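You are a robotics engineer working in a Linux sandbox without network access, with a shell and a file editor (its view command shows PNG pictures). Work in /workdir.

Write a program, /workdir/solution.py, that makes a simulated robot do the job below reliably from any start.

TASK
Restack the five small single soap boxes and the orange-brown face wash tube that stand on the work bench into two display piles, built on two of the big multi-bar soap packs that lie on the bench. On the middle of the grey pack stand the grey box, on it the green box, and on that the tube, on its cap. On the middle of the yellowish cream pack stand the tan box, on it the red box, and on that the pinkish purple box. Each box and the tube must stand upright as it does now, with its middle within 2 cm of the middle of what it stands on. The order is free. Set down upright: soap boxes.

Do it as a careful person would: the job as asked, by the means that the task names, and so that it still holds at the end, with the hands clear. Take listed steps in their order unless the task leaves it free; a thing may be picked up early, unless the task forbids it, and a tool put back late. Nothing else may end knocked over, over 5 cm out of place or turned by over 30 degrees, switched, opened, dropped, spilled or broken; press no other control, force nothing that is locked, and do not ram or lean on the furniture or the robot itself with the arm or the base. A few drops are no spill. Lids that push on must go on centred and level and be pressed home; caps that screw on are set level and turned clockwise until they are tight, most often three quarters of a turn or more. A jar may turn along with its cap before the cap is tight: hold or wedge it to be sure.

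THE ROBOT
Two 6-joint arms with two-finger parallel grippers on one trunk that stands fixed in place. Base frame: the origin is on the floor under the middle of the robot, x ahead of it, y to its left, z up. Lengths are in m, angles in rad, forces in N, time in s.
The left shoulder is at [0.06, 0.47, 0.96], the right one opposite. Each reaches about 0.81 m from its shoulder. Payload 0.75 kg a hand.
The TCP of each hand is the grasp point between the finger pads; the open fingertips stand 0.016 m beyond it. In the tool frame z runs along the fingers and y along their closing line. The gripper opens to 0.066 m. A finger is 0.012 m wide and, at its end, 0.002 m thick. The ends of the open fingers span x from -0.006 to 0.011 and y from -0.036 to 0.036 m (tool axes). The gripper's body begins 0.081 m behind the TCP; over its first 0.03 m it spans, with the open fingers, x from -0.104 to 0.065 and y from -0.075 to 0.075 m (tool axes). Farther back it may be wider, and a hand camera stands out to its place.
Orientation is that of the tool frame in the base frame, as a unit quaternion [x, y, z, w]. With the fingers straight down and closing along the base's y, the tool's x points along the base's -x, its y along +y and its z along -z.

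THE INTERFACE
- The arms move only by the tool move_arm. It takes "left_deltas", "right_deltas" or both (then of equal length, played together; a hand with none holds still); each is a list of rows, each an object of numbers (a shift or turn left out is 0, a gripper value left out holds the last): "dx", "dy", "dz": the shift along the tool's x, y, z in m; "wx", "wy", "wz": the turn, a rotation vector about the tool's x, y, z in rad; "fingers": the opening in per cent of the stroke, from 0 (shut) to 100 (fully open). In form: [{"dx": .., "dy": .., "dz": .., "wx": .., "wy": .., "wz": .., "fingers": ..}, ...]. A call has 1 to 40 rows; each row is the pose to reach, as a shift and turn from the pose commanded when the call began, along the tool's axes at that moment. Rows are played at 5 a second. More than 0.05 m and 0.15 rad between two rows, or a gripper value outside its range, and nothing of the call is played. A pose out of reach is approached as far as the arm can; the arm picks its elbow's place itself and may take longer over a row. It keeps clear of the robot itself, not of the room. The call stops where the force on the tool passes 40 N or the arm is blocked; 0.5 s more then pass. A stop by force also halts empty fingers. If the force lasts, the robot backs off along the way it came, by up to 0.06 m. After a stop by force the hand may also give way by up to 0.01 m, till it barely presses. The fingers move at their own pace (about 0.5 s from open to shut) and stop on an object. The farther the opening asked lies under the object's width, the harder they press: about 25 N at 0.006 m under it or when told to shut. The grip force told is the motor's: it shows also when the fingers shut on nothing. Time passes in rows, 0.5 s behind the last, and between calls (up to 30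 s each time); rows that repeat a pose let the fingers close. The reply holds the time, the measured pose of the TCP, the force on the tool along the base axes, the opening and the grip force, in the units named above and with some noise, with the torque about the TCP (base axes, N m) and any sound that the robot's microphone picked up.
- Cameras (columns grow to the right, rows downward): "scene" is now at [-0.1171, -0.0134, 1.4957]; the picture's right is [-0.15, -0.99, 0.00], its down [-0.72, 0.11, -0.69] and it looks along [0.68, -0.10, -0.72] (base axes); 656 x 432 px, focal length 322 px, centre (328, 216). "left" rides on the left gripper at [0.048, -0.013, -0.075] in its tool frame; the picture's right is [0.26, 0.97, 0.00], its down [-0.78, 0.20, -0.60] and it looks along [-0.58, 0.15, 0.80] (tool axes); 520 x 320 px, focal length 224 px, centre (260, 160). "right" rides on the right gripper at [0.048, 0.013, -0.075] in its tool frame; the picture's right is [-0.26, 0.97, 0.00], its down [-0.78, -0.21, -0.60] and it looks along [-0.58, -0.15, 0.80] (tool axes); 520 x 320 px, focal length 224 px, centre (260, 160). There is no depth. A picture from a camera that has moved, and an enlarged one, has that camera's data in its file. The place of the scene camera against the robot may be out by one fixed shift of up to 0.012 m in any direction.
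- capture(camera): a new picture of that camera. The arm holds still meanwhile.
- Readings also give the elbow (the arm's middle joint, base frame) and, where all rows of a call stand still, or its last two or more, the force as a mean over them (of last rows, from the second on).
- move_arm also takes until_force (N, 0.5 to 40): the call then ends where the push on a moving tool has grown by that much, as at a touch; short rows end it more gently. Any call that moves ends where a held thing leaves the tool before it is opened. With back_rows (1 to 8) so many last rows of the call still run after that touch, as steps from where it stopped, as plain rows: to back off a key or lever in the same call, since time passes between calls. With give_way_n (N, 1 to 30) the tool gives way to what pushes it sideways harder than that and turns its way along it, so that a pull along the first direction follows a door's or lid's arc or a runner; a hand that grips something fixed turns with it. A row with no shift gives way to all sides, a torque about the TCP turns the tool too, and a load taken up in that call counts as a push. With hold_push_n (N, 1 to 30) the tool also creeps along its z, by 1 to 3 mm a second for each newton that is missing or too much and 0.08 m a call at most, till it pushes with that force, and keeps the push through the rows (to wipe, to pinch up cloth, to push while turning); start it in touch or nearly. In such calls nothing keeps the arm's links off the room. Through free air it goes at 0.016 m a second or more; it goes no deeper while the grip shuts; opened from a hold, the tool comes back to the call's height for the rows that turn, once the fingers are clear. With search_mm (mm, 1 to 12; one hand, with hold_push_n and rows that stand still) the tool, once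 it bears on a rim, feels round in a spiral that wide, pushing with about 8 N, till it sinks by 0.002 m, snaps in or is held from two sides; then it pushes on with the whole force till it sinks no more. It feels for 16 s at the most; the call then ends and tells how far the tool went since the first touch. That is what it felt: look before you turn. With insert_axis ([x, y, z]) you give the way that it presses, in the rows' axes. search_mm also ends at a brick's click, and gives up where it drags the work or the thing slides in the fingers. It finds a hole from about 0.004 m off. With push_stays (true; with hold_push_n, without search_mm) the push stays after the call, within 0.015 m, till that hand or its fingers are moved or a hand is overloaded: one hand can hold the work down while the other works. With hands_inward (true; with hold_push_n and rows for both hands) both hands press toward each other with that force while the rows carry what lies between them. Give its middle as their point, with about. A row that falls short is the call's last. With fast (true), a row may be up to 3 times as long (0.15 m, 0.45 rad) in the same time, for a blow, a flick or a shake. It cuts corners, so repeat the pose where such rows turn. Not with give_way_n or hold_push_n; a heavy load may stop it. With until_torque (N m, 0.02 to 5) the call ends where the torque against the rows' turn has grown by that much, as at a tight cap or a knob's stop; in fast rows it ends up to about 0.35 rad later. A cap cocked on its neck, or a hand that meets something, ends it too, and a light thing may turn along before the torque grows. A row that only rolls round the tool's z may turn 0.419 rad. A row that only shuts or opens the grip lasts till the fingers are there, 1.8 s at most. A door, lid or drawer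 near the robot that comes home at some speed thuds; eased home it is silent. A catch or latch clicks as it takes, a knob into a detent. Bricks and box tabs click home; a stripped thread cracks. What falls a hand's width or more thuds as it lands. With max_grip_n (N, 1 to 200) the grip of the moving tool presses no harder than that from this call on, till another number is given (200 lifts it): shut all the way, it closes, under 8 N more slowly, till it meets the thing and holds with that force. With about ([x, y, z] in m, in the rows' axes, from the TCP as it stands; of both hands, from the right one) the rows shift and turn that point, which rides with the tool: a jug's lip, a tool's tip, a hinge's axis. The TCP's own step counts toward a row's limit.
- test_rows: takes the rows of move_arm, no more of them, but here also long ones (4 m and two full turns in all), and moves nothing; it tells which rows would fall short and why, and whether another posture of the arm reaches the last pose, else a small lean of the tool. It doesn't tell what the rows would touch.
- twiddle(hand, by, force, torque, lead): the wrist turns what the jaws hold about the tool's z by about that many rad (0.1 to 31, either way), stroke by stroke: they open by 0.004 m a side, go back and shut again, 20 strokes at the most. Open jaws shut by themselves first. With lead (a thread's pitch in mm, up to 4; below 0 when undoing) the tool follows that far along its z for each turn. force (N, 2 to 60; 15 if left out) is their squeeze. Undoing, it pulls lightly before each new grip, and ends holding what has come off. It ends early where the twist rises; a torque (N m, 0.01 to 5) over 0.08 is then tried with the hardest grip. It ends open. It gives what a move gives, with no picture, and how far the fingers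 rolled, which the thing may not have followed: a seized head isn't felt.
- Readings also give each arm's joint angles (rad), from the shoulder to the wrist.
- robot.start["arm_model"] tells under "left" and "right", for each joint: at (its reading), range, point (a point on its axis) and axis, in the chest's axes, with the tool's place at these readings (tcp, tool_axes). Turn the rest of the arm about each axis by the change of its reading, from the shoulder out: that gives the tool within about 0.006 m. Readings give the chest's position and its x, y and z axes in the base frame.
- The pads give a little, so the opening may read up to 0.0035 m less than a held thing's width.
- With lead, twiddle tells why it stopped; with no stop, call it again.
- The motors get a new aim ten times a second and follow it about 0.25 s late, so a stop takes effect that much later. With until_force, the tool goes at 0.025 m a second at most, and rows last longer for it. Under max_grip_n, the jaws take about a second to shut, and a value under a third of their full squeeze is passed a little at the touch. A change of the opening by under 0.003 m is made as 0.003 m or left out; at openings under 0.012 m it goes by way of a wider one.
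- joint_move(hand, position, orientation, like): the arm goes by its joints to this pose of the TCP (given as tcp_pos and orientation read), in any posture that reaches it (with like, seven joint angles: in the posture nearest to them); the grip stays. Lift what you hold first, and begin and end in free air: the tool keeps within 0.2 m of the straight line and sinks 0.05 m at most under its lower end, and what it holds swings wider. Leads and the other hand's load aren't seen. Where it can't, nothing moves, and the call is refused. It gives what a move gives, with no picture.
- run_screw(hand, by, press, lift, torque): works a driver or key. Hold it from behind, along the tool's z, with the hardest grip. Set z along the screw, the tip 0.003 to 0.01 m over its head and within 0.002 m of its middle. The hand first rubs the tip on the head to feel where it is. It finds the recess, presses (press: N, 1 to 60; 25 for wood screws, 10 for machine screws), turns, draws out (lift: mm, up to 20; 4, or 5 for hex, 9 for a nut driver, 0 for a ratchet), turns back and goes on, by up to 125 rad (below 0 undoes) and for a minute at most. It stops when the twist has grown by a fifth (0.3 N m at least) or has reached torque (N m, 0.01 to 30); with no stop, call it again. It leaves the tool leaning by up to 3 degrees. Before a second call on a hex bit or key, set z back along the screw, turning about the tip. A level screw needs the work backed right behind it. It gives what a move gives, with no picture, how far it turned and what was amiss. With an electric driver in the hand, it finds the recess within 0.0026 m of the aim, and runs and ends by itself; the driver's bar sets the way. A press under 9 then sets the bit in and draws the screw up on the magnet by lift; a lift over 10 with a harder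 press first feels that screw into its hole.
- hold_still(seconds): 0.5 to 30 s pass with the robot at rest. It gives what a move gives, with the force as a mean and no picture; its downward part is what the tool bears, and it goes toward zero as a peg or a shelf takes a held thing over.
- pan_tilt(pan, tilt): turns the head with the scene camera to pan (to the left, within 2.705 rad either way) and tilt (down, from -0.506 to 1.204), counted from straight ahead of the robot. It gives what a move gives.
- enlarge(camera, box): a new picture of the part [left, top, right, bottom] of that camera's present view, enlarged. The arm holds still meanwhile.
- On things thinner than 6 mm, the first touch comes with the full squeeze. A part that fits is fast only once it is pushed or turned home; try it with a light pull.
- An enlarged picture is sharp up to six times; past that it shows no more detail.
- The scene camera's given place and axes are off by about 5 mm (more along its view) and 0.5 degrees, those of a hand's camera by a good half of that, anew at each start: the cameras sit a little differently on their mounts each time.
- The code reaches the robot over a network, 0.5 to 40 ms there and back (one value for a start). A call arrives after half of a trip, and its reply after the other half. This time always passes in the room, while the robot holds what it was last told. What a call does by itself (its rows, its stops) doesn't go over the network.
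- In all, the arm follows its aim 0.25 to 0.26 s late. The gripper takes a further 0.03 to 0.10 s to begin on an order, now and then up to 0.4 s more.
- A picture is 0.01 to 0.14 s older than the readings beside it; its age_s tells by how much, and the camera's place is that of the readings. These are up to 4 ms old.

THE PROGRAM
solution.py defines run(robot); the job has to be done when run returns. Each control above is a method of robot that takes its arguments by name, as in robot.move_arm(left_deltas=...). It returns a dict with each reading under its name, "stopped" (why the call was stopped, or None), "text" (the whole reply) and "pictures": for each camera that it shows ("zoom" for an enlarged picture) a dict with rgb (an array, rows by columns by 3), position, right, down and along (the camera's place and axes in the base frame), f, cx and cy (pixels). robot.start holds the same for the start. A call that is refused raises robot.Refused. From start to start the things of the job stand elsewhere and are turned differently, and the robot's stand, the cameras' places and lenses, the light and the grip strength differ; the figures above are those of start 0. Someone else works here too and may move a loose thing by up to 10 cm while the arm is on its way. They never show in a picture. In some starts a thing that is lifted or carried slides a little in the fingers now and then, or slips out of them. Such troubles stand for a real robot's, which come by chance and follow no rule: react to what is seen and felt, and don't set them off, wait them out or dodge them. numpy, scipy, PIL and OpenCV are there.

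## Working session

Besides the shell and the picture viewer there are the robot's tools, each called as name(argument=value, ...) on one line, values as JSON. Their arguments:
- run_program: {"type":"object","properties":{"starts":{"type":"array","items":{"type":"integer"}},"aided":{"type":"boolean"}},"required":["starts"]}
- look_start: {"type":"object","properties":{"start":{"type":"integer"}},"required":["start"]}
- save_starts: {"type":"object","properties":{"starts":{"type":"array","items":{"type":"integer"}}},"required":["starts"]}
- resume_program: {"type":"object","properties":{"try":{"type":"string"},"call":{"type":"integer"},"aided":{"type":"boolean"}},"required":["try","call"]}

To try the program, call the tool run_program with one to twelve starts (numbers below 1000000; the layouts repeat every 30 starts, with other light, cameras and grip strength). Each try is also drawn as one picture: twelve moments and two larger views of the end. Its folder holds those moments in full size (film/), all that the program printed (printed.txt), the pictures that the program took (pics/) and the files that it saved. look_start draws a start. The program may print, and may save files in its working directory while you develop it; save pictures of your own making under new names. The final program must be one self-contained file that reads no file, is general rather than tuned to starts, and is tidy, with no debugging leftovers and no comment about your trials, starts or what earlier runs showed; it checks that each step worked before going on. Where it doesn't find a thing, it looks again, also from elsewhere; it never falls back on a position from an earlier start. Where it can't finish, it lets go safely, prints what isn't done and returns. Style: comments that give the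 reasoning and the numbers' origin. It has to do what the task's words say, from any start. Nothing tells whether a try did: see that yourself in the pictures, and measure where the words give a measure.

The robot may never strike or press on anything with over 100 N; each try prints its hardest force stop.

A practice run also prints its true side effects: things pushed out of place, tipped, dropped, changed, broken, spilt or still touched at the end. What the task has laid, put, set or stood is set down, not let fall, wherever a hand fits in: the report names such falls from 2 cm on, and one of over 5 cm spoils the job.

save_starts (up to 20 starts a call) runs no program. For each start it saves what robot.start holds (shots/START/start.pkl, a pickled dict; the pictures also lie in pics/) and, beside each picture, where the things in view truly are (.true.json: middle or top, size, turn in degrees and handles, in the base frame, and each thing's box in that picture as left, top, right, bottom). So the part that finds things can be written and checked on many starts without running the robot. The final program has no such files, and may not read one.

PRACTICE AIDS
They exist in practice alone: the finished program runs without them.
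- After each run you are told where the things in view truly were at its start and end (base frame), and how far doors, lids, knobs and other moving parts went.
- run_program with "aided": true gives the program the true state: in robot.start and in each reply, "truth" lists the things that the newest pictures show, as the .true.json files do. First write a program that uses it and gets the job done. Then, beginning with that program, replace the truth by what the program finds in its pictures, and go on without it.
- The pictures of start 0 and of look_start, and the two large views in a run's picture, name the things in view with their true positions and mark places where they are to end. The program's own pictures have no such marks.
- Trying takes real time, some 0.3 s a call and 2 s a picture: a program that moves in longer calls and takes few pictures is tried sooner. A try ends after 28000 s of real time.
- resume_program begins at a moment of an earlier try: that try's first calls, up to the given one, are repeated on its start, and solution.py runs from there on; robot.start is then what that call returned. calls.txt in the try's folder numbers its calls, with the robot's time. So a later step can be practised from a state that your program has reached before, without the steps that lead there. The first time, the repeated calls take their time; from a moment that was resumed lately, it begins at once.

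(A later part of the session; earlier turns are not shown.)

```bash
            if h.planner.route(h.cur,th.pose@g@frame((0,0,-BACK))) is None: h.bad+='B'
        h.look_at=look;h.pick=pick
    for k in range(10):
        st=J.open_steps()
        if not st: return out
        try: p=J.fetch(st)
        except Trouble as e: return out+[str(e)]
        h,th=p.hand,p.thing;c=h.planner.costs(th,p.stands[0],(p.grasp[None],np.array([p.opening]),0),S.placed(th),True)[:,0]+p.stands[1];stand=p.stands[0][c.argmin()]
        H0=th.pose@p.grasp;H1=stand@p.grasp
        if h.planner.route(frame(HOVER*UP)@H0,frame(HOVER*UP)@H1,th,np.linalg.inv(p.grasp)) is None: h.bad+='C'
        th.pose=stand
        if h.planner.route(H1@frame((0,0,-BACK)),h.home) is None: h.bad+='D'
        out.append('%s %s%s%3d %4.1f%s'%(th.name[:4],h.arm.side[0],'>' if len(p.stands[0])==48 else '_',np.degrees(np.arcsin(-H0[2,0])),p.cost,h.bad))
    return out+['LOOP']
if __name__=='__main__':
  for s in (map(int,sys.argv[1:]) if sys.argv[1:] else range(30)):
    t0=time.time();print('%2d'%s,'|'.join(simulate(world(s))),'%.0fs'%(time.time()-t0))
E
export OMP_NUM_THREADS=1 OPENBLAS_NUM_THREADS=1; python t12.py; ./build.sh x
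```

```text
 0 tan  r> 22  1.3|red  r> 29  0.7|purp r> 37  0.6|grey l> 22  6.9|gree l> 37  0.9|tube l> 75  1.1 2s
 1 grey l> 15  1.4|tan  r> 15  1.3|gree l> 29  1.0|red  r> 15  2.6|purp r> 29  0.7|tube l> 75  1.0 3s
 2 tan  r> 37  1.4|grey l> 15  8.5|gree l> 15  0.5|red  r_ 15  5.6|red  r> 37  0.6|purp r> 37  2.2|tube l_ 15 12.7|tube l> 74  1.0 9s
 3 grey l> 45  1.5|tan  l> 59  4.9|gree l> 52  0.9|red  r> 59  3.8|tube l> 74  1.1|purp r> 59  7.3 4s
 4 grey l> 52  3.3|tan  r> 22  1.4|gree l> 52  1.0|red  r> 37  4.6|purp r> 37  0.7|tube l> 67  2.5BC 2s
 5 grey r> 29  1.4|tan  r> 15  1.2|gree r> 52  2.7|red  r> 22  0.5|purp r> 45  0.5|tube l> 75  1.1 3s
 6 grey l> 15  1.9|gree l> 22  1.3|tube l> 75  1.0|tan  r> 15  5.6|red  r> 22  0.4|purp r> 45  0.5 3s
 7 grey r> 45  4.7|tan  r> 22  1.3|gree l> 45  0.9|red  r> 37  0.6|purp r> 29  0.6|tube l> 75  1.0 3s
 8 grey l> 45  2.4|tan  r> 37  1.8|gree l> 45  3.2|red  r> 45  0.8|purp r> 52  0.9|tube l> 75  1.6 2s
 9 grey l> 22  1.4|tan  r> 22  1.3|gree l> 52  1.2|red  r> 37  0.4|purp r> 29  0.8|tube l> 29  5.7 3s
10 grey l> 15  1.3|tan  r> 29  2.4|gree l> 22  0.4|red  r> 52  0.8|purp r> 45  1.2|tube l> 75  1.0 3s
11 grey l> 15  1.3|tan  r> 45  2.1|gree l> 22  1.3|red  r> 52  1.0|purp r> 52  2.3|tube l> 74  1.0 2s
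12 grey l> 15  1.5|tan  r> 29  1.4|gree l> 22  0.6|red  r> 29  0.5|purp r> 37  0.6|tube l> 75  1.0 2s
13 grey l> 15  1.3|tan  l> 59  2.4|gree l> 22  0.6|red  r> 59  3.1|purp r> 52  3.2|tube l> 75  1.0 2s
14 grey l> 22  1.7|gree l> 45  0.5|tube l> 67  1.8|nothing that is left can be found and reached 4s
15 grey l> 37  1.6|tan  r> 15  1.4|gree l> 45  0.8|red  r> 29  0.5|purp r> 22  0.4|tube l> 75  1.0 3s
16 grey l> 45  5.1|tan  r> 22  1.3|gree l> 45  0.6|red  r> 37  0.4|purp r> 29  0.6|tube l> 75  1.0 2s
17 tan  r> 37  1.4|red  r> 37  0.8|purp r> 52  0.9|grey l> 59 11.2|gree l> 59  6.7|tube l> 82  2.4 5s
18 grey l> 15  1.3|tan  l> 52  2.3|gree l> 22  0.9|red  r> 45  1.6|purp r> 52  0.9|tube l> 75  1.0 2s
19 grey l> 15  1.3|tan  r> 37  1.6|gree l> 22  0.5|red  r> 37  2.5|purp r> 45  1.0|tube l> 75  1.3 2s
20 grey l> 37  2.2|gree l> 52  0.9|tube l> 75  1.1|tan  r> 29  5.9|red  r> 45  0.8|purp r> 52  1.1 2s
21 grey l> 15  1.2|tan  r> 29  4.0|gree l> 45  0.8|red  r> 37  1.5|purp r> 45  1.4|tube l> 74  1.0 2s
22 grey l> 15  1.3|tan  l> 59  2.8|gree l> 22  1.1|red  r> 59  5.1|purp r> 67  7.0|tube l> 37  8.6 3s
23 tan  r> 15  1.3|grey l> 52  8.2|gree l> 29  0.7|tube l> 75  1.0|red  r> 15  7.3|purp r> 29  0.5 6s
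24 grey l> 45  1.7|tan  r> 59  5.3|gree l> 37  2.8|red  r> 29  0.5|purp r> 29  0.8|tube l> 75  1.0 2s
25 grey l> 15  1.2|tan  l> 45  1.8|gree l> 15  0.3|red  r> 37  1.7|purp r> 52  1.1|tube l> 75  1.0 3s
26 grey l> 45  1.5|tan  r> 29  1.6|red  r> 22  0.7|purp r> 29  0.4|gree l_ 15 10.4|gree l> 52  0.6|tube l> 74  1.1 6s
27 grey l> 29  2.4|tan  r> 37  1.6|gree l> 29  2.7|red  r> 37  0.8|purp r> 45  0.8|tube l> 75  1.0 2s
28 grey l> 15  2.1|tan  l> 52  1.7|gree l> 15  0.3|red  r> 45  4.6|purp r> 52  0.9|tube l> 52  2.4 2s
29 grey l> 29  1.5|tan  r> 29  1.4|gree l> 45  0.8|red  r> 29  0.7|purp r> 37  0.6|tube l> 75  1.1 2s
1614 lines
```

```bash
cd /workdir; ls; wc -l src/*; cat src/10_geometry.py src/20_pictures.py
```

```text
build.sh
cam.pkl
cam2.pkl
collect1.py
debug.py
exp2.py
exp3.py
kin.py
lib.py
mont.py
pics
runs
shots
solution.py
src
start0
t1.py
t10.py
t11.py
t11b.py
t12.py
t13.py
t14.py
t15.py
t16.py
t17.py
t2.py
t3.py
t4.py
t5.py
t6.py
t7.py
t8.py
t9.py
tr.py
vis0.py
  150 src/10_geometry.py
  103 src/20_pictures.py
  355 src/30_things.py
  200 src/35_scene.py
   48 src/40_arm.py
  164 src/42_motion.py
  165 src/50_planning.py
  164 src/60_handling.py
  182 src/70_job.py
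 1531 total
from collections import namedtuple

import cv2
import numpy as np
from scipy.ndimage import distance_transform_edt, map_coordinates
from scipy.optimize import least_squares
from scipy.spatial.transform import Rotation


class Trouble(Exception):
    """A step did not work out; the job takes a fresh look and plans again."""


# ---------------------------------------------------------------- geometry

UP = np.array([0.0, 0.0, 1.0])
BENCH_Z = 0.85                          # height of the bench top
BENCH_X, BENCH_Y = (0.20, 0.76), (-0.70, 0.70)   # where the arms can reach it


def turn(vector):
    """Rotation matrix (or a stack of them) of a rotation vector."""
    return Rotation.from_rotvec(vector).as_matrix()


def turn_vector(matrix):
    return Rotation.from_matrix(matrix).as_rotvec()


def frame(position, axes=np.eye(3)):
    pose = np.eye(4)
    pose[:3, :3], pose[:3, 3] = axes, position
    return pose


def apply(pose, points):
    """Points carried by a pose, or by each pose of a stack."""
    return points @ np.swapaxes(pose[..., :3, :3], -1, -2) + pose[..., None, :3, 3]


def nudge(pose, step, about=None):
    """The pose shifted by step[:3] and turned by step[3:], both in base axes."""
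    step = np.asarray(step, float)
    about = pose[:3, 3] if about is None else about
    spin = turn(step[..., 3:])
    out = np.broadcast_to(pose, step.shape[:-1] + (4, 4)).copy()
    out[..., :3, :3] = spin @ pose[:3, :3]
    out[..., :3, 3] = about + spin @ (pose[:3, 3] - about) + step[..., :3]
    return out


def shifted(pose, shift):
    return frame(pose[:3, 3] + shift, pose[:3, :3])


def difference(start, end, about=None):
    """The step that nudges start onto end."""
    about = start[:3, 3] if about is None else about
    spin = end[:3, :3] @ start[:3, :3].T
    return np.r_[end[:3, 3] - about - spin @ (start[:3, 3] - about), turn_vector(spin)]


def levelled(pose):
    """The pose turned about its middle the shortest way until its z points up."""
    axis = np.cross(pose[:3, 2], UP)
    return nudge(pose, np.r_[0, 0, 0, unit(axis) * tilt(pose)])


def tilt(pose):
    return np.arccos(np.clip(pose[2, 2], -1, 1))


def unit(vectors):
    return vectors / np.maximum(np.linalg.norm(vectors, axis=-1, keepdims=True), 1e-12)


def grid(*axes):
    return np.stack(np.meshgrid(*axes, indexing="ij"), -1).reshape(-1, len(axes))


def span(reach, step):
    """Values from -reach to reach, a step apart."""
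    count = int(round(reach / step))
    return np.arange(-count, count + 1) * step


class Shape:
    """A solid lofted through level rings of corners, with its middle at the origin."""

    def __init__(self, rings):
        rings = np.asarray(rings, float)
        levels, n = rings.shape[:2]
        self.corners = rings.reshape(-1, 3)
        self.half = np.abs(self.corners).max(0)
        faces = [[i * n + j, i * n + (j + 1) % n, (i + 1) * n + (j + 1) % n, (i + 1) * n + j]
                 for i in range(levels - 1) for j in range(n)]
        faces += [list(range(n))[::-1], list(range((levels - 1) * n, levels * n))]
        self.faces = [self.corners[face] for face in faces]
        self.middles = np.array([face.mean(0) for face in self.faces])
        self.normals = unit(np.array([np.cross(face, np.roll(face, -1, 0)).sum(0)
                                      for face in self.faces]))
        beside = {}
        for index, face in enumerate(faces):
            for a, b in zip(face, np.roll(face, -1)):
                beside.setdefault((min(a, b), max(a, b)), []).append(index)
        self.ends, self.beside = np.array(list(beside)), np.array(list(beside.values()))
        self.sharp = np.prod(self.normals[self.beside], axis=1).sum(1) < 0.5

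    def edges(self, pose, eye, step):
        """Points along the edges seen from eye, their directions, and which are outline."""
        eye = (eye - pose[:3, 3]) @ pose[:3, :3]
        first, second = (((eye - self.middles) * self.normals).sum(1) > 0)[self.beside].T
        seen = np.flatnonzero((first != second) | (first & second & self.sharp))
        a, b = np.moveaxis(self.corners[self.ends[seen]], 1, 0)
        counts = np.maximum(1, np.round(np.linalg.norm(b - a, axis=1) / step)).astype(int)
        edge = np.repeat(np.arange(len(seen)), counts)
        share = np.concatenate([(np.arange(count) + 0.5) / count for count in counts])
        return a[edge] + share[:, None] * (b - a)[edge], unit(b - a)[edge], (first != second)[seen][edge]

    def surface(self, step):
        """Points about a step apart on the four-sided faces, and their normals."""
        points, normals = [], []
        for face, normal in zip(self.faces, self.normals):
            if len(face) == 4:
                counts = [max(1, int(round(np.linalg.norm(face[k] - face[0]) / step))) for k in (1, 3)]
                s, t = grid(*[(np.arange(c) + 0.5) / c for c in counts]).T[..., None]
                points.append((1 - t) * ((1 - s) * face[0] + s * face[1])
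                              + t * ((1 - s) * face[3] + s * face[2]))
                normals.append(np.tile(normal, (len(s), 1)))
        return np.concatenate(points), np.concatenate(normals)


def cuboid(*size):
    corners = [(1, 1), (-1, 1), (-1, -1), (1, -1)]
    return Shape(np.array([[(x, y, z) for x, y in corners] for z in (-1, 1)]) * size / 2)


# The tube's elliptic sections as fitted to its outline: height over the foot of the cap,
# half the width along the crimp (its x) and half the thickness across it (its y).
TUBE_SECTIONS = np.array([(0.0, 0.0212, 0.0212), (0.025, 0.022, 0.022), (0.05, 0.0237, 0.0207),
                          (0.08, 0.0258, 0.017), (0.11, 0.028, 0.0115), (0.14, 0.0302, 0.0062),
                          (0.17, 0.0322, 0.001)])


def tube_shape():
    angles = np.arange(24) * np.pi / 12
    return Shape([np.c_[a * np.cos(angles), b * np.sin(angles), np.full(24, z - 0.085)]
                  for z, a, b in TUBE_SECTIONS])


# ---------------------------------------------------------------- pictures

def blur(image, sigma):
    return cv2.GaussianBlur(image, (0, 0), max(sigma, 0.3))


def sample(image, pixels):
    """The image's values at an array of (column, row) places."""
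    flat = pixels.reshape(-1, 2).astype(np.float32)
    count = len(flat)
    flat = np.resize(flat, (count // 1024 + 1, 1024, 2))    # remap takes no very long rows
    values = cv2.remap(image, flat, None, cv2.INTER_LINEAR, borderMode=cv2.BORDER_REPLICATE)
    return values.reshape((-1,) + image.shape[2:])[:count].reshape(pixels.shape[:-1] + image.shape[2:])


# Logarithms of red, green and blue to lightness, redness and yellowness.
OPPONENT = np.array([[1 / 3, 1, 0.5], [1 / 3, -1, 0.5], [1 / 3, 0, -1]], np.float32)


class View:
    """A picture and its camera. Colours are logarithms counted from the bench top's,
    which takes out the light and the camera's brightness and colour cast."""

    def __init__(self, picture, correction=np.eye(4), white=None, balls=()):
        axes = np.array([picture["right"], picture["down"], picture["along"]]).T
        self.pose = correction @ frame(picture["position"], Rotation.from_matrix(axes).as_matrix())
        self.focal = picture["f"]
        self.centre = np.array([picture["cx"], picture["cy"]]) - 0.5
        self.size = np.array(picture["rgb"].shape[1::-1])
        colour = np.log(picture["rgb"].astype(np.float32) + 12) @ OPPONENT   # 12 tames dark grain
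        self.white = self.bench_colour(colour) if white is None else white
        self.colour = colour - self.white
        self.balls = balls      # middles and radii of the robot's thick parts
        self.cache = {}

    @property
    def eye(self):
        return self.pose[:3, 3]

    def project(self, points):
        local = (points - self.eye) @ self.pose[:3, :3]
        return local[..., :2] / np.maximum(local[..., 2:], 1e-3) * self.focal + self.centre

    def scale(self, point):
        """Pixels to a metre at that point."""
        return self.focal / max((point - self.eye) @ self.pose[:3, 2], 0.03)

    def holds(self, pixels):
        return ((pixels > 2) & (pixels < self.size - 3)).all(-1)

    def bench_colour(self, colour):
        """Most of the bench is bare, and lighter than what stands on it or hides it."""
        pixels = self.project(grid(np.arange(0.3, 0.7, 0.01), np.arange(-0.6, 0.6, 0.01), [BENCH_Z]))
        pixels = pixels[self.holds(pixels)]
        values = sample(colour, pixels) if len(pixels) > 50 else colour.reshape(-1, 3)
        return np.median(values[values[:, 0] >= np.median(values[:, 0])], axis=0)

    def blurred(self, sigma):
        key = round(np.log2(max(sigma, 0.5)) * 4)
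        if key not in self.cache:
            self.cache[key] = blur(self.colour, 2 ** (key / 4))
        return self.cache[key]

    def clear(self):
        """1 where the picture does not show the robot, which is black in broad patches,
        though grey on its thick parts where the light falls on them."""
        if "clear" not in self.cache:
            light, red, yellow = np.moveaxis(self.blurred(1.5), -1, 0)
            black = ((light < -1.0) & (np.hypot(red, yellow) < 0.13)).astype(np.uint8)
            black = cv2.morphologyEx(black, cv2.MORPH_OPEN, np.ones((7, 7), np.uint8))
            for middle, radius in self.balls:
                column, row = np.clip(self.project(middle), -1e4, 1e4).astype(int)
                cv2.circle(black, (column, row), int(radius * self.scale(middle)), 1, -1)
            self.cache["clear"] = 1 - cv2.dilate(black, np.ones((9, 9), np.uint8)).astype(np.float32)
        return self.cache["clear"]

    def detail(self, sigma):
        """Lightness at the scale of sigma pixels, less shading, in units of its local contrast."""
        key = ("detail", round(np.log2(max(sigma, 0.7)) * 4))
        if key not in self.cache:
            sigma, clear = 2 ** (key[1] / 4), self.clear()

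            def mean(image, width):
                return blur(image * clear, width) / (blur(clear, width) + 1e-3)

            band = mean(self.colour[..., 0], sigma) - mean(self.colour[..., 0], 3 * sigma)
            self.cache[key] = clear * band / np.sqrt(mean(band ** 2, 4 * sigma) + 0.015 ** 2)
        return self.cache[key]

    def features(self, scale):
        """Colour and busyness of print, both over about 3 mm at scale pixels to a metre."""
        if "features" not in self.cache:
            band = (self.blurred(0.0008 * scale) - self.blurred(0.0025 * scale))[..., 0]
            self.cache["features"] = np.dstack([self.blurred(0.003 * scale),
                                                np.sqrt(blur(band ** 2, 0.003 * scale))])
        return self.cache["features"]


def contrast(step):
    """Size of a colour step; hue counts more, as shadows leave it alone."""
    return np.sqrt(step[..., 0] ** 2 + 3 * (step[..., 1:] ** 2).sum(-1))
```

```bash
cd /workdir; cat src/30_things.py
```

```text
# ---------------------------------------------------------------- things, and how they are seen

PRINT_SCALES = (0.002, 0.0009)          # the patterns repeat every 10 mm, letters are 1 mm strokes


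class Thing:
    """One of the job's things: its form, its colours, where it is and the print seen on it."""

    def __init__(self, name, size, shape, top, side):
        self.name, self.size, self.shape = name, np.array(size), shape
        self.colours = np.array([side, top])
        self.pose = None
        self.spots, self.spot_normals = shape.surface(0.011)
        self.skin, self.skin_normals = shape.surface(0.0016)
        self.print = np.zeros((len(self.skin), len(PRINT_SCALES)), np.float32)
        self.sharpness = np.zeros(len(self.skin))       # 0 where the print is not yet known

    @property
    def position(self):
        return self.pose[:3, 3]

    @property
    def is_tube(self):
        return self.name == "tube"


def job_things():
    """Sizes in m. Colours (lightness, redness, yellowness against the bench top) are the
    medians of a face that looks up and of one that looks sideways. The drawn outlines are a
    little smaller than the things: boxes have eased edges, packs lie in clear film."""
    box = (0.09, 0.037, 0.064), cuboid(0.0895, 0.0364, 0.0634)
    things = [
        Thing("red box", *box, (-0.26, 0.29, 0.25), (-0.79, 0.37, 0.29)),
        Thing("purple box", *box, (-0.16, 0.17, -0.04), (-0.65, 0.23, -0.02)),
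        Thing("tan box", *box, (-0.17, 0.12, 0.23), (-0.59, 0.10, 0.25)),
        Thing("green box", *box, (-0.06, -0.03, 0.17), (-0.51, -0.01, 0.19)),
        Thing("tube", (0.064, 0.044, 0.17), tube_shape(), (-0.35, 0.29, 0.33), (-0.70, 0.29, 0.33)),
        Thing("cream pack", (0.081, 0.138, 0.056), cuboid(0.078, 0.134, 0.055),
              (-0.19, 0.02, 0.10), (-0.48, 0.04, 0.17)),
        Thing("grey pack", (0.072, 0.132, 0.059), cuboid(0.069, 0.128, 0.058),
              (-0.20, 0.0, -0.02), (-0.50, 0.0, 0.0)),
        Thing("grey box", *box, (-0.03, -0.03, -0.02), (-0.68, -0.01, -0.01)),
    ]
    return {thing.name: thing for thing in things}


def unhidden(view, pose, others):
    """A picture that is 1 where neither the robot nor a nearer thing is in the way."""
    free = view.clear().copy()
    for other, where in others:
        corners = apply(where, other.shape.corners)
        nearer = np.linalg.norm(where[:3, 3] - view.eye) < np.linalg.norm(pose[:3, 3] - view.eye) - 1e-6
        if nearer and ((corners - view.eye) @ view.pose[:3, 2]).min() > 0.01:
            hull = cv2.convexHull(np.clip(view.project(corners), -1e4, 1e4).astype(np.int32))
            cv2.fillConvexPoly(free, hull, 0)
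    return free


def facing(view, pose, points, normals):
    """Cosine between the faces' normals and the way to the camera."""
    return (unit(view.eye - apply(pose, points)) * (normals @ np.swapaxes(pose[..., :3, :3], -1, -2))).sum(-1)


def likeness(features, colour):
    """0 to 1: how well features agree with a colour. The bare bench is as pale as
    some of the things, but those are printed all over."""
    vivid = np.hypot(*colour[1:])
    off = ((features[..., 0] - colour[0]) / 0.25) ** 2
    off += ((features[..., 1:3] - colour[1:]) ** 2).sum(-1) / (0.028 + 0.17 * vivid) ** 2
    return np.exp(-off / 2) * np.clip((features[..., 3] - 0.015) / 0.025 + (vivid > 0.3), 0, 1)


def likeness_maps(view, thing, scale):
    """Pictures of the likeness to the thing's side, to its top and to either."""
    if thing.name not in view.cache:
        side, top = (likeness(view.features(scale), colour) for colour in thing.colours)
        maps = np.dstack([side, top, np.maximum(side, top)]).astype(np.float32)
        view.cache[thing.name] = np.where(view.clear()[..., None] > 0, maps, np.float32(0.3))
    return view.cache[thing.name]


def colour_score(view, thing, poses, scale):
    """For each pose, the share of the thing's seen faces that shows its colours."""
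    maps, scores = likeness_maps(view, thing, scale), []
    for some in np.array_split(poses, len(poses) // 500 + 1):
        pixels = view.project(apply(some, thing.spots))
        weight = np.maximum(facing(view, some, thing.spots, thing.spot_normals), 0)
        side, top, _ = np.moveaxis(sample(maps, pixels), -1, 0)
        value = np.where(some[:, 2, :3] @ thing.spot_normals.T > 0.7, top, side)
        scores.append((np.where(view.holds(pixels), value, 0.2) * weight).sum(1) / weight.sum(1))
    return np.concatenate(scores)


def edge_points(view, thing, pose, step):
    """Points on the thing's seen edges, their pixels, the ways along and (outward) across
    the edges in the picture, and which of them are outline."""
    points, ways, outline = thing.shape.edges(pose, view.eye, step)
    pixels = view.project(apply(pose, points))
    along = unit(view.project(apply(pose, points + 1e-4 * ways)) - pixels)
    across = along[:, ::-1] * [1, -1]
    across *= np.where(((pixels - pixels.mean(0)) * across).sum(1, keepdims=True) < 0, -1, 1)
    return points, pixels, along, across, outline


def outline_score(view, thing, pose, poses, width, scale, free=None):
    """For each of the poses near pose: how much of its edges the picture shows within width,
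    and how much more of the thing's colours lie just inside its outline than outside."""
    points, _, along, across, outline = edge_points(view, thing, pose, 0.005)
    near = view.scale(pose[:3, 3])
    reach = max(width * near, 0.8)
    image = view.blurred(0.6 * reach)
    pixels = view.project(apply(poses, points))
    # A true edge keeps its sign over some millimetres; the print's little steps do not.
    step = contrast(sum(sample(image, pixels + k * near * along + reach * across)
                        - sample(image, pixels + k * near * along - reach * across)
                        for k in (-0.003, 0, 0.003)) / 3)
    seen = view.holds(pixels) * sample(view.clear() if free is None else free, pixels)
    edges = (seen * step / (step + 0.2) + (1 - seen) * 0.25).mean(-1)
    alike = likeness_maps(view, thing, scale)[..., 2].copy()
    rim, out = pixels[:, outline], near * across[outline]
    drop = seen[:, outline] * (sample(alike, rim - 0.005 * out) - sample(alike, rim + 0.008 * out))
    return edges + 0.5 * drop.mean(-1)


def known_print(view, thing, pose, stride=1):
    """Indices of the learnt skin points that face the camera."""
    known = np.flatnonzero(thing.sharpness > 0)[::stride]
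    return known[facing(view, pose, thing.skin[known], thing.skin_normals[known]) > 0.25]


def print_score(view, thing, pose, poses, level, free=None):
    """For each of the poses near pose, the correlation of the learnt print with the
    picture and the area of print (m^2) that it rests on."""
    known = known_print(view, thing, pose, 3)
    image = view.detail(PRINT_SCALES[level] * view.scale(pose[:3, 3]))
    pixels = view.project(apply(poses, thing.skin[known]))
    seen = view.holds(pixels) * sample(view.clear() if free is None else free, pixels)
    value, learnt = sample(image, pixels), thing.print[known, level]
    norm = np.sqrt((seen * value ** 2).sum(-1) * (seen * learnt ** 2).sum(-1))
    return (seen * value * learnt).sum(-1) / (norm + 5), seen.sum(-1) * 3 * 0.0016 ** 2


def learn_print(view, thing, pose, others):
    """Keep the print of those parts of the thing that this view shows best so far."""
    pixels = view.project(apply(pose, thing.skin))
    scale = view.scale(pose[:3, 3])
    margin = 2 * int(0.002 * scale) + 1
    free = cv2.erode(unhidden(view, pose, others), np.ones((margin, margin), np.uint8))
    cosine = facing(view, pose, thing.skin, thing.skin_normals)
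    sharpness = np.where(cosine > 0.25, cosine * scale, 0) * view.holds(pixels) * (sample(free, pixels) > 0.99)
    better = sharpness > 1.6 * thing.sharpness
    if better.any():
        for level, size in enumerate(PRINT_SCALES):
            thing.print[better, level] = sample(view.detail(size * scale), pixels[better])
        thing.sharpness[better] = sharpness[better]


def misfit(view, thing, pose, others, reach):
    """A function that tells how badly a pose within reach of this one explains the picture:
    the gaps from the thing's edges to the picture's, and the differences of the print."""
    scale, free = view.scale(pose[:3, 3]), unhidden(view, pose, others)
    points, pixels, along, across, _ = edge_points(view, thing, pose, 0.003)
    seen = view.holds(pixels) & (sample(free, pixels) > 0.99)
    points, pixels, along, across = points[seen], pixels[seen], along[seen], across[seen]
    radius = max(2, int(round(reach * scale)))
    offsets = np.arange(-radius - 2, radius + 3)
    lines = pixels[:, None] + offsets[:, None] * across[:, None]
    profile = np.mean([sample(view.blurred(0.7), lines + k * scale * along[:, None])
                       for k in span(0.0012, 0.0006)], axis=0)
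    strength, offsets = contrast(profile[:, 2:] - profile[:, :-2]), offsets[1:-1]
    best = (strength * np.exp(-0.5 * (offsets / radius) ** 2))[:, 1:-1].argmax(1) + 1
    before, peak, after = (strength[np.arange(len(best)), best + k] for k in (-1, 0, 1))
    fraction = np.clip(0.5 * (before - after) / np.minimum(before - 2 * peak + after, -1e-6), -1, 1)
    found = pixels + (offsets[best] + fraction)[:, None] * across
    weight = peak / (peak + 0.1) / (0.4 + 0.3 * radius)

    level = 0 if reach > 0.002 else 1
    known = known_print(view, thing, pose, 2)
    pixels = view.project(apply(pose, thing.skin[known]))
    known = known[view.holds(pixels) & (sample(free, pixels) > 0.99)]
    image = view.detail(PRINT_SCALES[level] * scale) if len(known) else view.clear()
    skin, learnt = thing.skin[known], thing.print[known, level]

    def residuals(trial):
        gaps = ((view.project(apply(trial, points)) - found) * across).sum(1) * weight
        prints = smooth_sample(image, view.project(apply(trial, skin))) - learnt
        return np.r_[0.5 * gaps / np.sqrt(1 + np.abs(gaps)), 0.3 * prints]   # far gaps count little
    return residuals


def smooth_sample(image, pixels):
    """As sample, but free of its 1/32 pixel steps, so that it can be differentiated."""
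    return map_coordinates(image, pixels[:, ::-1].T, order=1, mode="nearest")


def fit(sights, poses_of, spread, start=None, reaches=(0.003, 0.0015, 0.001)):
    """The parameters that best explain the sights, a list of (view, thing, others).
    poses_of gives a pose for each sight; spread is how far from zero a parameter may be expected."""
    values = np.zeros(len(spread)) if start is None else start
    for reach in reaches:
        terms = [misfit(view, thing, pose, others, reach)
                 for (view, thing, others), pose in zip(sights, poses_of(values))]

        def residuals(change):
            trial = values + change
            return np.concatenate([term(pose) for term, pose in zip(terms, poses_of(trial))] + [trial / spread])

        values = values + least_squares(residuals, np.zeros(len(spread)), x_scale=spread, max_nfev=8, ftol=1e-3).x
    return values


def doubt(shift, angle):
    return np.r_[[shift] * 3, [angle] * 3]


def peaks(scores, places, count, apart):
    """Indices of the best scores whose places lie apart from each other."""
    chosen, scores = [], scores.astype(float)
    while len(chosen) < count and np.isfinite(scores.max()):
        chosen.append(scores.argmax())
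        scores[np.linalg.norm(places - places[chosen[-1]], axis=1) < apart] = -np.inf
    return chosen


def slide(values):
    """The step of a thing that moves by x, y and yaw on a level face."""
    values = np.asarray(values, float)
    return np.concatenate([values[..., :2], np.zeros(values.shape[:-1] + (3,)), values[..., 2:]], -1)


def rest_height(thing, axes):
    return -(thing.shape.corners @ axes[2]).min()


def search_bench(view, thing, rest, places, known):
    """Likely poses of the thing at any of the places, lying as rest has it: (score, pose), best
    first. known are the other things with their poses: it cannot be where they are."""
    places = places + rest_height(thing, rest) * UP
    scale = view.scale(np.array([0.47, 0.0, BENCH_Z]))
    for other, where in known:
        local = np.abs(apply(np.linalg.inv(where), places))
        places = places[(local > other.size / 2 + 0.015).any(1)]
    alike = sample(blur(likeness_maps(view, thing, scale)[..., 2], 0.012 * scale), view.project(places))
    places = places[alike >= max(np.sort(alike)[-2000:][0], 0.4 * alike.max())]
    laid = frame((0, 0, 0), rest)
    poses = nudge(laid, np.c_[np.repeat(places, 6, 0), np.zeros((6 * len(places), 2)),
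                              np.tile(np.arange(6) * np.pi / 6, len(places))])
    results = []
    for index in peaks(colour_score(view, thing, poses, scale), poses[:, :3, 3], 5, 0.04):
        pose = poses[index]
        for shift, step, yaws, width in ((0.02, 0.004, span(np.pi / 2, np.pi / 18), 0.003),
                                         (0.006, 0.002, span(0.2, 0.05), 0.0018),
                                         (0.002, 0.001, span(0.04, 0.02), 0.0012)):
            trials = []
            for turned in nudge(pose, slide(grid([0], [0], yaws))):
                near = nudge(turned, slide(grid(span(shift, step), span(shift, step), [0])))
                scores = outline_score(view, thing, turned, near, width, scale)
                trials.append((scores.max(), near[scores.argmax()]))
            scores, best = map(np.array, zip(*trials))
            scores = scores + 0.5 * colour_score(view, thing, best, scale)
            pose = best[scores.argmax()]
        results.append((scores.max(), pose))
    return sorted(results, key=lambda result: -result[0])


def agreement(view, thing, pose, others):
    """How well the picture bears the pose out: the print's correlation, the area of print
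    that was seen (m^2) and the outline's score."""
    free = unhidden(view, pose, others)
    match, area = print_score(view, thing, pose, pose[None], 1, free)
    outline = outline_score(view, thing, pose, pose[None], 0.001, view.scale(pose[:3, 3]), free)
    return float(match[0]), float(area[0]), float(outline[0])


def confirms(match, outline):
    """A true pose gives the print a correlation of 0.5 to 0.9, a false one under 0.3;
    where little print shows, a crisp outline makes up for it."""
    return match + max(0.0, outline - 0.5) > 0.45


def track(view, thing, guess, reach, others, spread, about=None):
    """The thing's pose, sought up to reach to either side of the guess as the camera sees it.
    spread is the doubt in the guess (shifts, and turns about that point), for what the
    picture leaves open."""
    about = guess[:3, 3] if about is None else about
    distance = np.linalg.norm(guess[:3, 3] - view.eye)
    ray = (guess[:3, 3] - view.eye) / distance
    side = unit(np.cross(ray, view.pose[:3, 1]))
    swings = np.array([side, np.cross(ray, side)]) / distance
    scale, free = view.scale(guess[:3, 3]), unhidden(view, guess, others)

    def around(pose, shift, step, width):
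        turns = grid(span(shift, step), span(shift, step)) @ swings
        poses = nudge(pose, np.c_[0 * turns, turns], view.eye)
        match, area = print_score(view, thing, pose, poses, 0, free)
        return poses, outline_score(view, thing, pose, poses, width, scale, free) + match * area / (area + 1e-3)

    poses, scores = around(guess, reach, 0.0025, 0.003)
    scores += 0.5 * colour_score(view, thing, poses, scale)
    scores -= 0.1 * ((poses[:, :3, 3] - guess[:3, 3]) ** 2).sum(1) / reach ** 2
    depths = [0] if distance > 0.5 or reach < 0.01 else span(0.012, 0.012)   # from afar depth hardly shows
    found = []
    for index in peaks(scores, poses[:, :3, 3], 3, 0.008):
        trials = []
        for depth, roll in grid(depths, span(0.06, 0.06)):
            near, values = around(nudge(poses[index], np.r_[depth * ray, roll * ray]), 0.003, 0.0015, 0.002)
            trials.append((values.max(), near[values.argmax()]))
        start = difference(guess, max(trials, key=lambda trial: trial[0])[1], about)
        step = fit([(view, thing, others)], lambda step: [nudge(guess, step, about)], spread, start)
        match, area, outline = agreement(view, thing, nudge(guess, step, about), others)
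        found.append((match * area / (area + 1e-3) + outline, nudge(guess, step, about)))
        if match > 0.65 and area > 2e-3:
            break
    return max(found, key=lambda result: result[0])[1]


def settle_on_level(view, thing, pose, others):
    """The pose refined by shifts and turns on the level face that the thing stands on."""
    return nudge(pose, slide(fit([(view, thing, others)], lambda step: [nudge(pose, slide(step))],
                                 np.array([0.01, 0.01, 0.1]))))




def track_in_hand(view, thing, hand, held):
    """The pose of a thing that was at held in the hand, and may have slid and turned since."""
    scale = view.scale(hand[:3, 3])

    def search(pose, shifts, turns, width):
        trials, shifts = [], shifts @ hand[:3, :3].T
        for angle in turns:
            turned = nudge(pose, np.r_[0, 0, 0, angle * hand[:3, 1]], hand[:3, 3])
            near = nudge(turned, np.c_[shifts, 0 * shifts])
            scores = (print_score(view, thing, turned, near, 0)[0]
                      + outline_score(view, thing, turned, near, width, scale))
            trials.append((scores.max(), near[scores.argmax()]))
        return max(trials, key=lambda trial: trial[0])[1]

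    def refine(pose):
        pose = search(pose, grid(span(0.004, 0.002), span(0.003, 0.0015), span(0.004, 0.002)), span(0.05, 0.05), 0.0015)
        local = np.linalg.inv(hand) @ pose
        step = fit([(view, thing, [])], lambda step: [hand @ nudge(local, step)],
                   np.array([0.003, 0.002, 0.003, give, 0.05, give]))
        pose = hand @ nudge(local, step)
        return agreement(view, thing, pose, [])[0], pose

    # The pads centre the thing and square it up: a box firmly, the tube's round sides less so.
    give = 0.02 if thing.is_tube else 0.003
    if not thing.is_tube:
        held = nudge(held, np.r_[0, 0, 0, np.cross(held[:3, 1], [0, np.sign(held[1, 1]), 0])])
    found = [refine(hand @ held)]
    if found[0][0] < 0.6:
        found.append(refine(search(hand @ held, grid(span(0.025, 0.0025), [0], span(0.025, 0.0025)),
                                   span(0.7, 0.07), 0.0025)))
    return max(found, key=lambda result: result[0])[1]
```

```bash
cd /workdir; cat src/35_scene.py
```

```text
# ---------------------------------------------------------------- the bench as the head sees it

HEAD_TILT = 0.8                         # centres the reachable part of the bench
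CELL = 0.01
MAP_X, MAP_Y = np.arange(0.1, 1.0, CELL), np.arange(-0.95, 0.95, CELL)
FOUND = 0.8     # outline and colour score: true finds reach 0.9 to 1.4, look-alikes 0.6 to 0.8


class Scene:
    """Where the job's things are, what else is on the bench, and the pictures that tell."""

    def __init__(self, robot, arms):
        self.robot, self.arms = robot, arms
        self.things = job_things()
        self.correction = np.eye(4)     # of the scene camera's given pose
        self.white = self.plain = self.clutter = self.on_bench = self.bare = None
        self.walls = BENCH_Y

    def placed(self, but=None):
        return [(thing, thing.pose) for thing in self.things.values()
                if thing.pose is not None and thing is not but]

    def view(self, picture):
        return View(picture, self.correction, self.white, [ball for arm in self.arms for ball in arm.bulk()])

    def aim_head(self, pan=0.0):
        self.robot.pan_tilt(pan=pan, tilt=HEAD_TILT)
        self.robot.hold_still(seconds=0.5)
        self.plain = self.view(self.robot.capture(camera="scene")["pictures"]["scene"])

    def enlarged(self, middle, width):
        size = np.array([width, width * self.plain.size[1] / self.plain.size[0]])
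        corner = np.round(np.clip(middle - size / 2, 0, self.plain.size - size))
        box = np.r_[corner, corner + np.round(size)]
        return self.robot.enlarge(camera="scene", box=[int(side) for side in box])["pictures"]["zoom"]

    def close_up(self, thing, pose, margin=0.02):
        """The thing and margin around it, enlarged by up to six times."""
        pixels = self.plain.project(apply(pose, thing.shape.corners))
        size = np.ptp(pixels, axis=0) + 2 * margin * self.plain.scale(pose[:3, 3])
        width = max(110, int(size[0]), int(size[1] * self.plain.size[0] / self.plain.size[1]))
        return self.view(self.enlarged((pixels.min(0) + pixels.max(0)) / 2, width))

    def overview(self):
        """A strip across the whole bench, joined from three enlargements."""
        row = self.plain.project(np.array([0.46, 0.0, BENCH_Z + 0.03]))[1]
        tiles = [self.enlarged(np.array([column, row]), 287) for column in (143.5, 325.5, 507.5)]
        lefts = [int(round(tiles[0]["cx"] - tile["cx"])) for tile in tiles]
        height, width = tiles[0]["rgb"].shape[:2]
        strip = np.zeros((height, lefts[-1] + width, 3), np.uint8)
        for left, tile in zip(lefts, tiles):
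            strip[:, left:left + width] = tile["rgb"]
        view = self.view(dict(tiles[0], rgb=strip))
        self.white = view.white
        self.map_bench(view)
        return view

    def map_bench(self, view):
        """The bench's outline is the hull of the bare (pale, grey, unprinted) patches
        that reach into the middle of the work area."""
        light, red, yellow, busy = np.moveaxis(view.features(view.scale(np.array([0.47, 0, BENCH_Z]))), -1, 0)
        view.bare = ((light > -0.35) & (np.hypot(red, yellow) < 0.05) & (busy < 0.035)).astype(np.uint8)
        pixels = view.project(grid(MAP_X, MAP_Y, [BENCH_Z]))
        self.bare = (sample(view.bare, pixels) * view.holds(pixels)).reshape(len(MAP_X), -1)
        patches = cv2.morphologyEx(self.bare, cv2.MORPH_OPEN, np.ones((3, 3), np.uint8))
        _, labels = cv2.connectedComponents(patches, connectivity=4)
        middle = labels[np.ix_((MAP_X > 0.45) & (MAP_X < 0.7), np.abs(MAP_Y) < 0.55)]
        large = [label for label in np.unique(middle[middle > 0]) if (middle == label).sum() > 40]
        if not large:
            raise Trouble("the bench is not in sight")
        cells = np.argwhere(np.isin(labels, large))
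        self.walls = MAP_Y[cells[:, 1].min()], MAP_Y[cells[:, 1].max()]
        cells = np.r_[cells, np.c_[np.full(len(cells), len(MAP_X) - 1), cells[:, 1]]]   # it goes on behind
        hull = cv2.convexHull(cells[:, ::-1].astype(np.int32))
        self.on_bench = cv2.fillConvexPoly(np.zeros_like(self.bare), hull, 1)

    def map_clutter(self, view):
        """How high other things may reach over each cell: as far up from the bench as the
        line of sight keeps meeting something that is neither bare bench nor of the job."""
        scale = view.scale(np.array([0.47, 0, BENCH_Z]))
        ours = np.zeros_like(view.bare)
        for thing, pose in self.placed():
            cv2.fillConvexPoly(ours, cv2.convexHull(view.project(apply(pose, thing.shape.corners)).astype(np.int32)), 1)
        shadow = np.ones((int(0.024 * scale),) * 2, np.uint8)
        scratch = np.ones((int(0.012 * scale),) * 2, np.uint8)
        other = cv2.morphologyEx((1 - view.bare) * (1 - cv2.dilate(ours, shadow)), cv2.MORPH_OPEN, scratch)
        pixels = view.project(grid(MAP_X, MAP_Y, BENCH_Z + np.arange(0, 0.3, CELL)))
        filled = sample(other, pixels).reshape(len(MAP_X), len(MAP_Y), -1)
        heights = np.cumprod(filled, axis=2).sum(2) * CELL * cv2.erode(self.on_bench, np.ones((7, 7), np.uint8))
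        # Distance to the nearest filled cell, for each cell of the room over the bench.
        levels = np.arange(0, 0.6, CELL)
        self.clutter = (distance_transform_edt(levels >= heights[..., None] - CELL / 2) - 1) * CELL

    def look_up(self, table, points):
        """The entries of a table over MAP_X, MAP_Y (and the heights) at these points."""
        cells = np.round((points - [MAP_X[0], MAP_Y[0], BENCH_Z]) / CELL).astype(int)[..., :table.ndim]
        return table[tuple(np.moveaxis(np.clip(cells, 0, np.array(table.shape) - 1), -1, 0))]

    def find(self, thing, overview, rests):
        """Seek the thing all over the bench and check the likeliest places from close up.
        Sets its pose, or None; returns the close-up."""
        known, found = self.placed(thing), []
        places = grid(np.arange(*BENCH_X, 0.007), np.arange(*BENCH_Y, 0.007), [BENCH_Z])
        places = places[self.look_up(self.on_bench, places) > 0]
        for rest in rests:
            results = search_bench(overview, thing, rest, places, known)
            for score, pose in [result for result in results[:2] if result[0] > results[0][0] - 0.15]:
                view = self.close_up(thing, pose)
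                pose = settle_on_level(view, thing, pose, known)
                scale, free = view.scale(pose[:3, 3]), unhidden(view, pose, known)
                score = (outline_score(view, thing, pose, pose[None], 0.001, scale, free)[0]
                         + 0.5 * colour_score(view, thing, pose[None], scale)[0])
                found.append((score, pose, view))
            if found and max(result[0] for result in found) > 1.05:     # beyond doubt
                break
        score, pose, view = max(found, key=lambda result: result[0], default=(0, None, None))
        thing.pose, thing.score = (pose if score > FOUND else None), score
        return view

    def calibrate(self, views):
        """The camera's height and level are given some 10 mm and 0.5 degrees off, which would
        skew the piles. The boxes' known size and upright stand show both errors."""
        things = [thing for thing, _ in self.placed() if thing.name.endswith("box")]
        eye = self.plain.eye

        def moved(values):      # the bench as seen from the given pose of the camera
            return nudge(np.eye(4), np.r_[0, 0, values[:3], 0], eye)

        def stands(values):
            return [nudge(thing.pose, slide(step)) for thing, step in zip(things, values[3:].reshape(-1, 3))]

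        values = fit([(views[thing.name], thing, self.placed(thing)) for thing in things],
                     lambda values: [moved(values) @ pose for pose in stands(values)],
                     np.r_[0.008, 0.004, 0.004, np.tile([0.03, 0.03, 0.1], len(things))],
                     reaches=(0.002, 0.0012, 0.001, 0.001))
        change = np.linalg.inv(moved(values))
        self.correction = change @ self.correction
        for view in [self.plain, *views.values()]:
            view.pose = change @ view.pose
        for thing, pose in self.placed():
            middle = apply(change, thing.position[None])[0]
            ray = middle - self.plain.eye
            thing.pose = frame(middle + ray * (pose[2, 3] - middle[2]) / ray[2], pose[:3, :3])
        return change

    def first_survey(self):
        """Find everything standing upright, true the camera, and learn the things' print."""
        overview = self.overview()
        views = {name: self.find(thing, overview, [np.eye(3)]) for name, thing in self.things.items()}
        views = {name: view for name, view in views.items() if self.things[name].pose is not None}
        overview.pose = self.calibrate(views) @ overview.pose
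        for name, view in views.items():
            thing = self.things[name]
            thing.pose = settle_on_level(view, thing, thing.pose, self.placed(thing))
            learn_print(view, thing, thing.pose, self.placed(thing))
        self.map_bench(overview)
        self.map_clutter(overview)

    def still_there(self, thing):
        """True if a close-up shows the thing where it was (its pose is refined then), False
        if it shows something else there, None if too little of the place is in sight."""
        view, others = self.close_up(thing, thing.pose), self.placed(thing)
        pose = settle_on_level(view, thing, thing.pose, others)
        match, area, outline = agreement(view, thing, pose, others)
        if area < 4e-4:
            return None
        if not confirms(match, outline):
            return False
        if area > 1.5e-3:
            thing.pose = pose
            learn_print(view, thing, pose, others)
        return True



    def check_near(self, point, but=None):
        """Make sure that nothing that stood near the point has been moved meanwhile."""
        for thing, pose in self.placed(but):
            if np.linalg.norm((pose[:3, 3] - point)[:2]) < 0.16 and self.still_there(thing) is False:
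                raise Trouble(f"the {thing.name} is no longer where it was")

    def refresh(self, but=None):
        """Check on every thing, and seek anew those that are not where they were."""
        lost = [thing for thing in self.things.values()
                if thing is not but and (thing.pose is None or self.still_there(thing) is False)]
        for thing in lost:
            thing.pose = None
        if lost:
            overview = self.overview()
            for thing in lost:
                view = self.find(thing, overview, [np.eye(3)])
                if thing.pose is not None:
                    self.orient(view, thing)

    def orient(self, view, thing):
        """An outline fits several ways round; the print tells which is meant."""
        halves = [(0, 0, 0), (0, 0, np.pi)] + [(np.pi, 0, 0), (0, np.pi, 0)] * thing.name.endswith("box")
        others = self.placed(thing)
        poses = [settle_on_level(view, thing, thing.pose @ frame((0, 0, 0), turn(half)), others) for half in halves]
        thing.pose = max(poses, key=lambda pose: agreement(view, thing, pose, others)[0])
```

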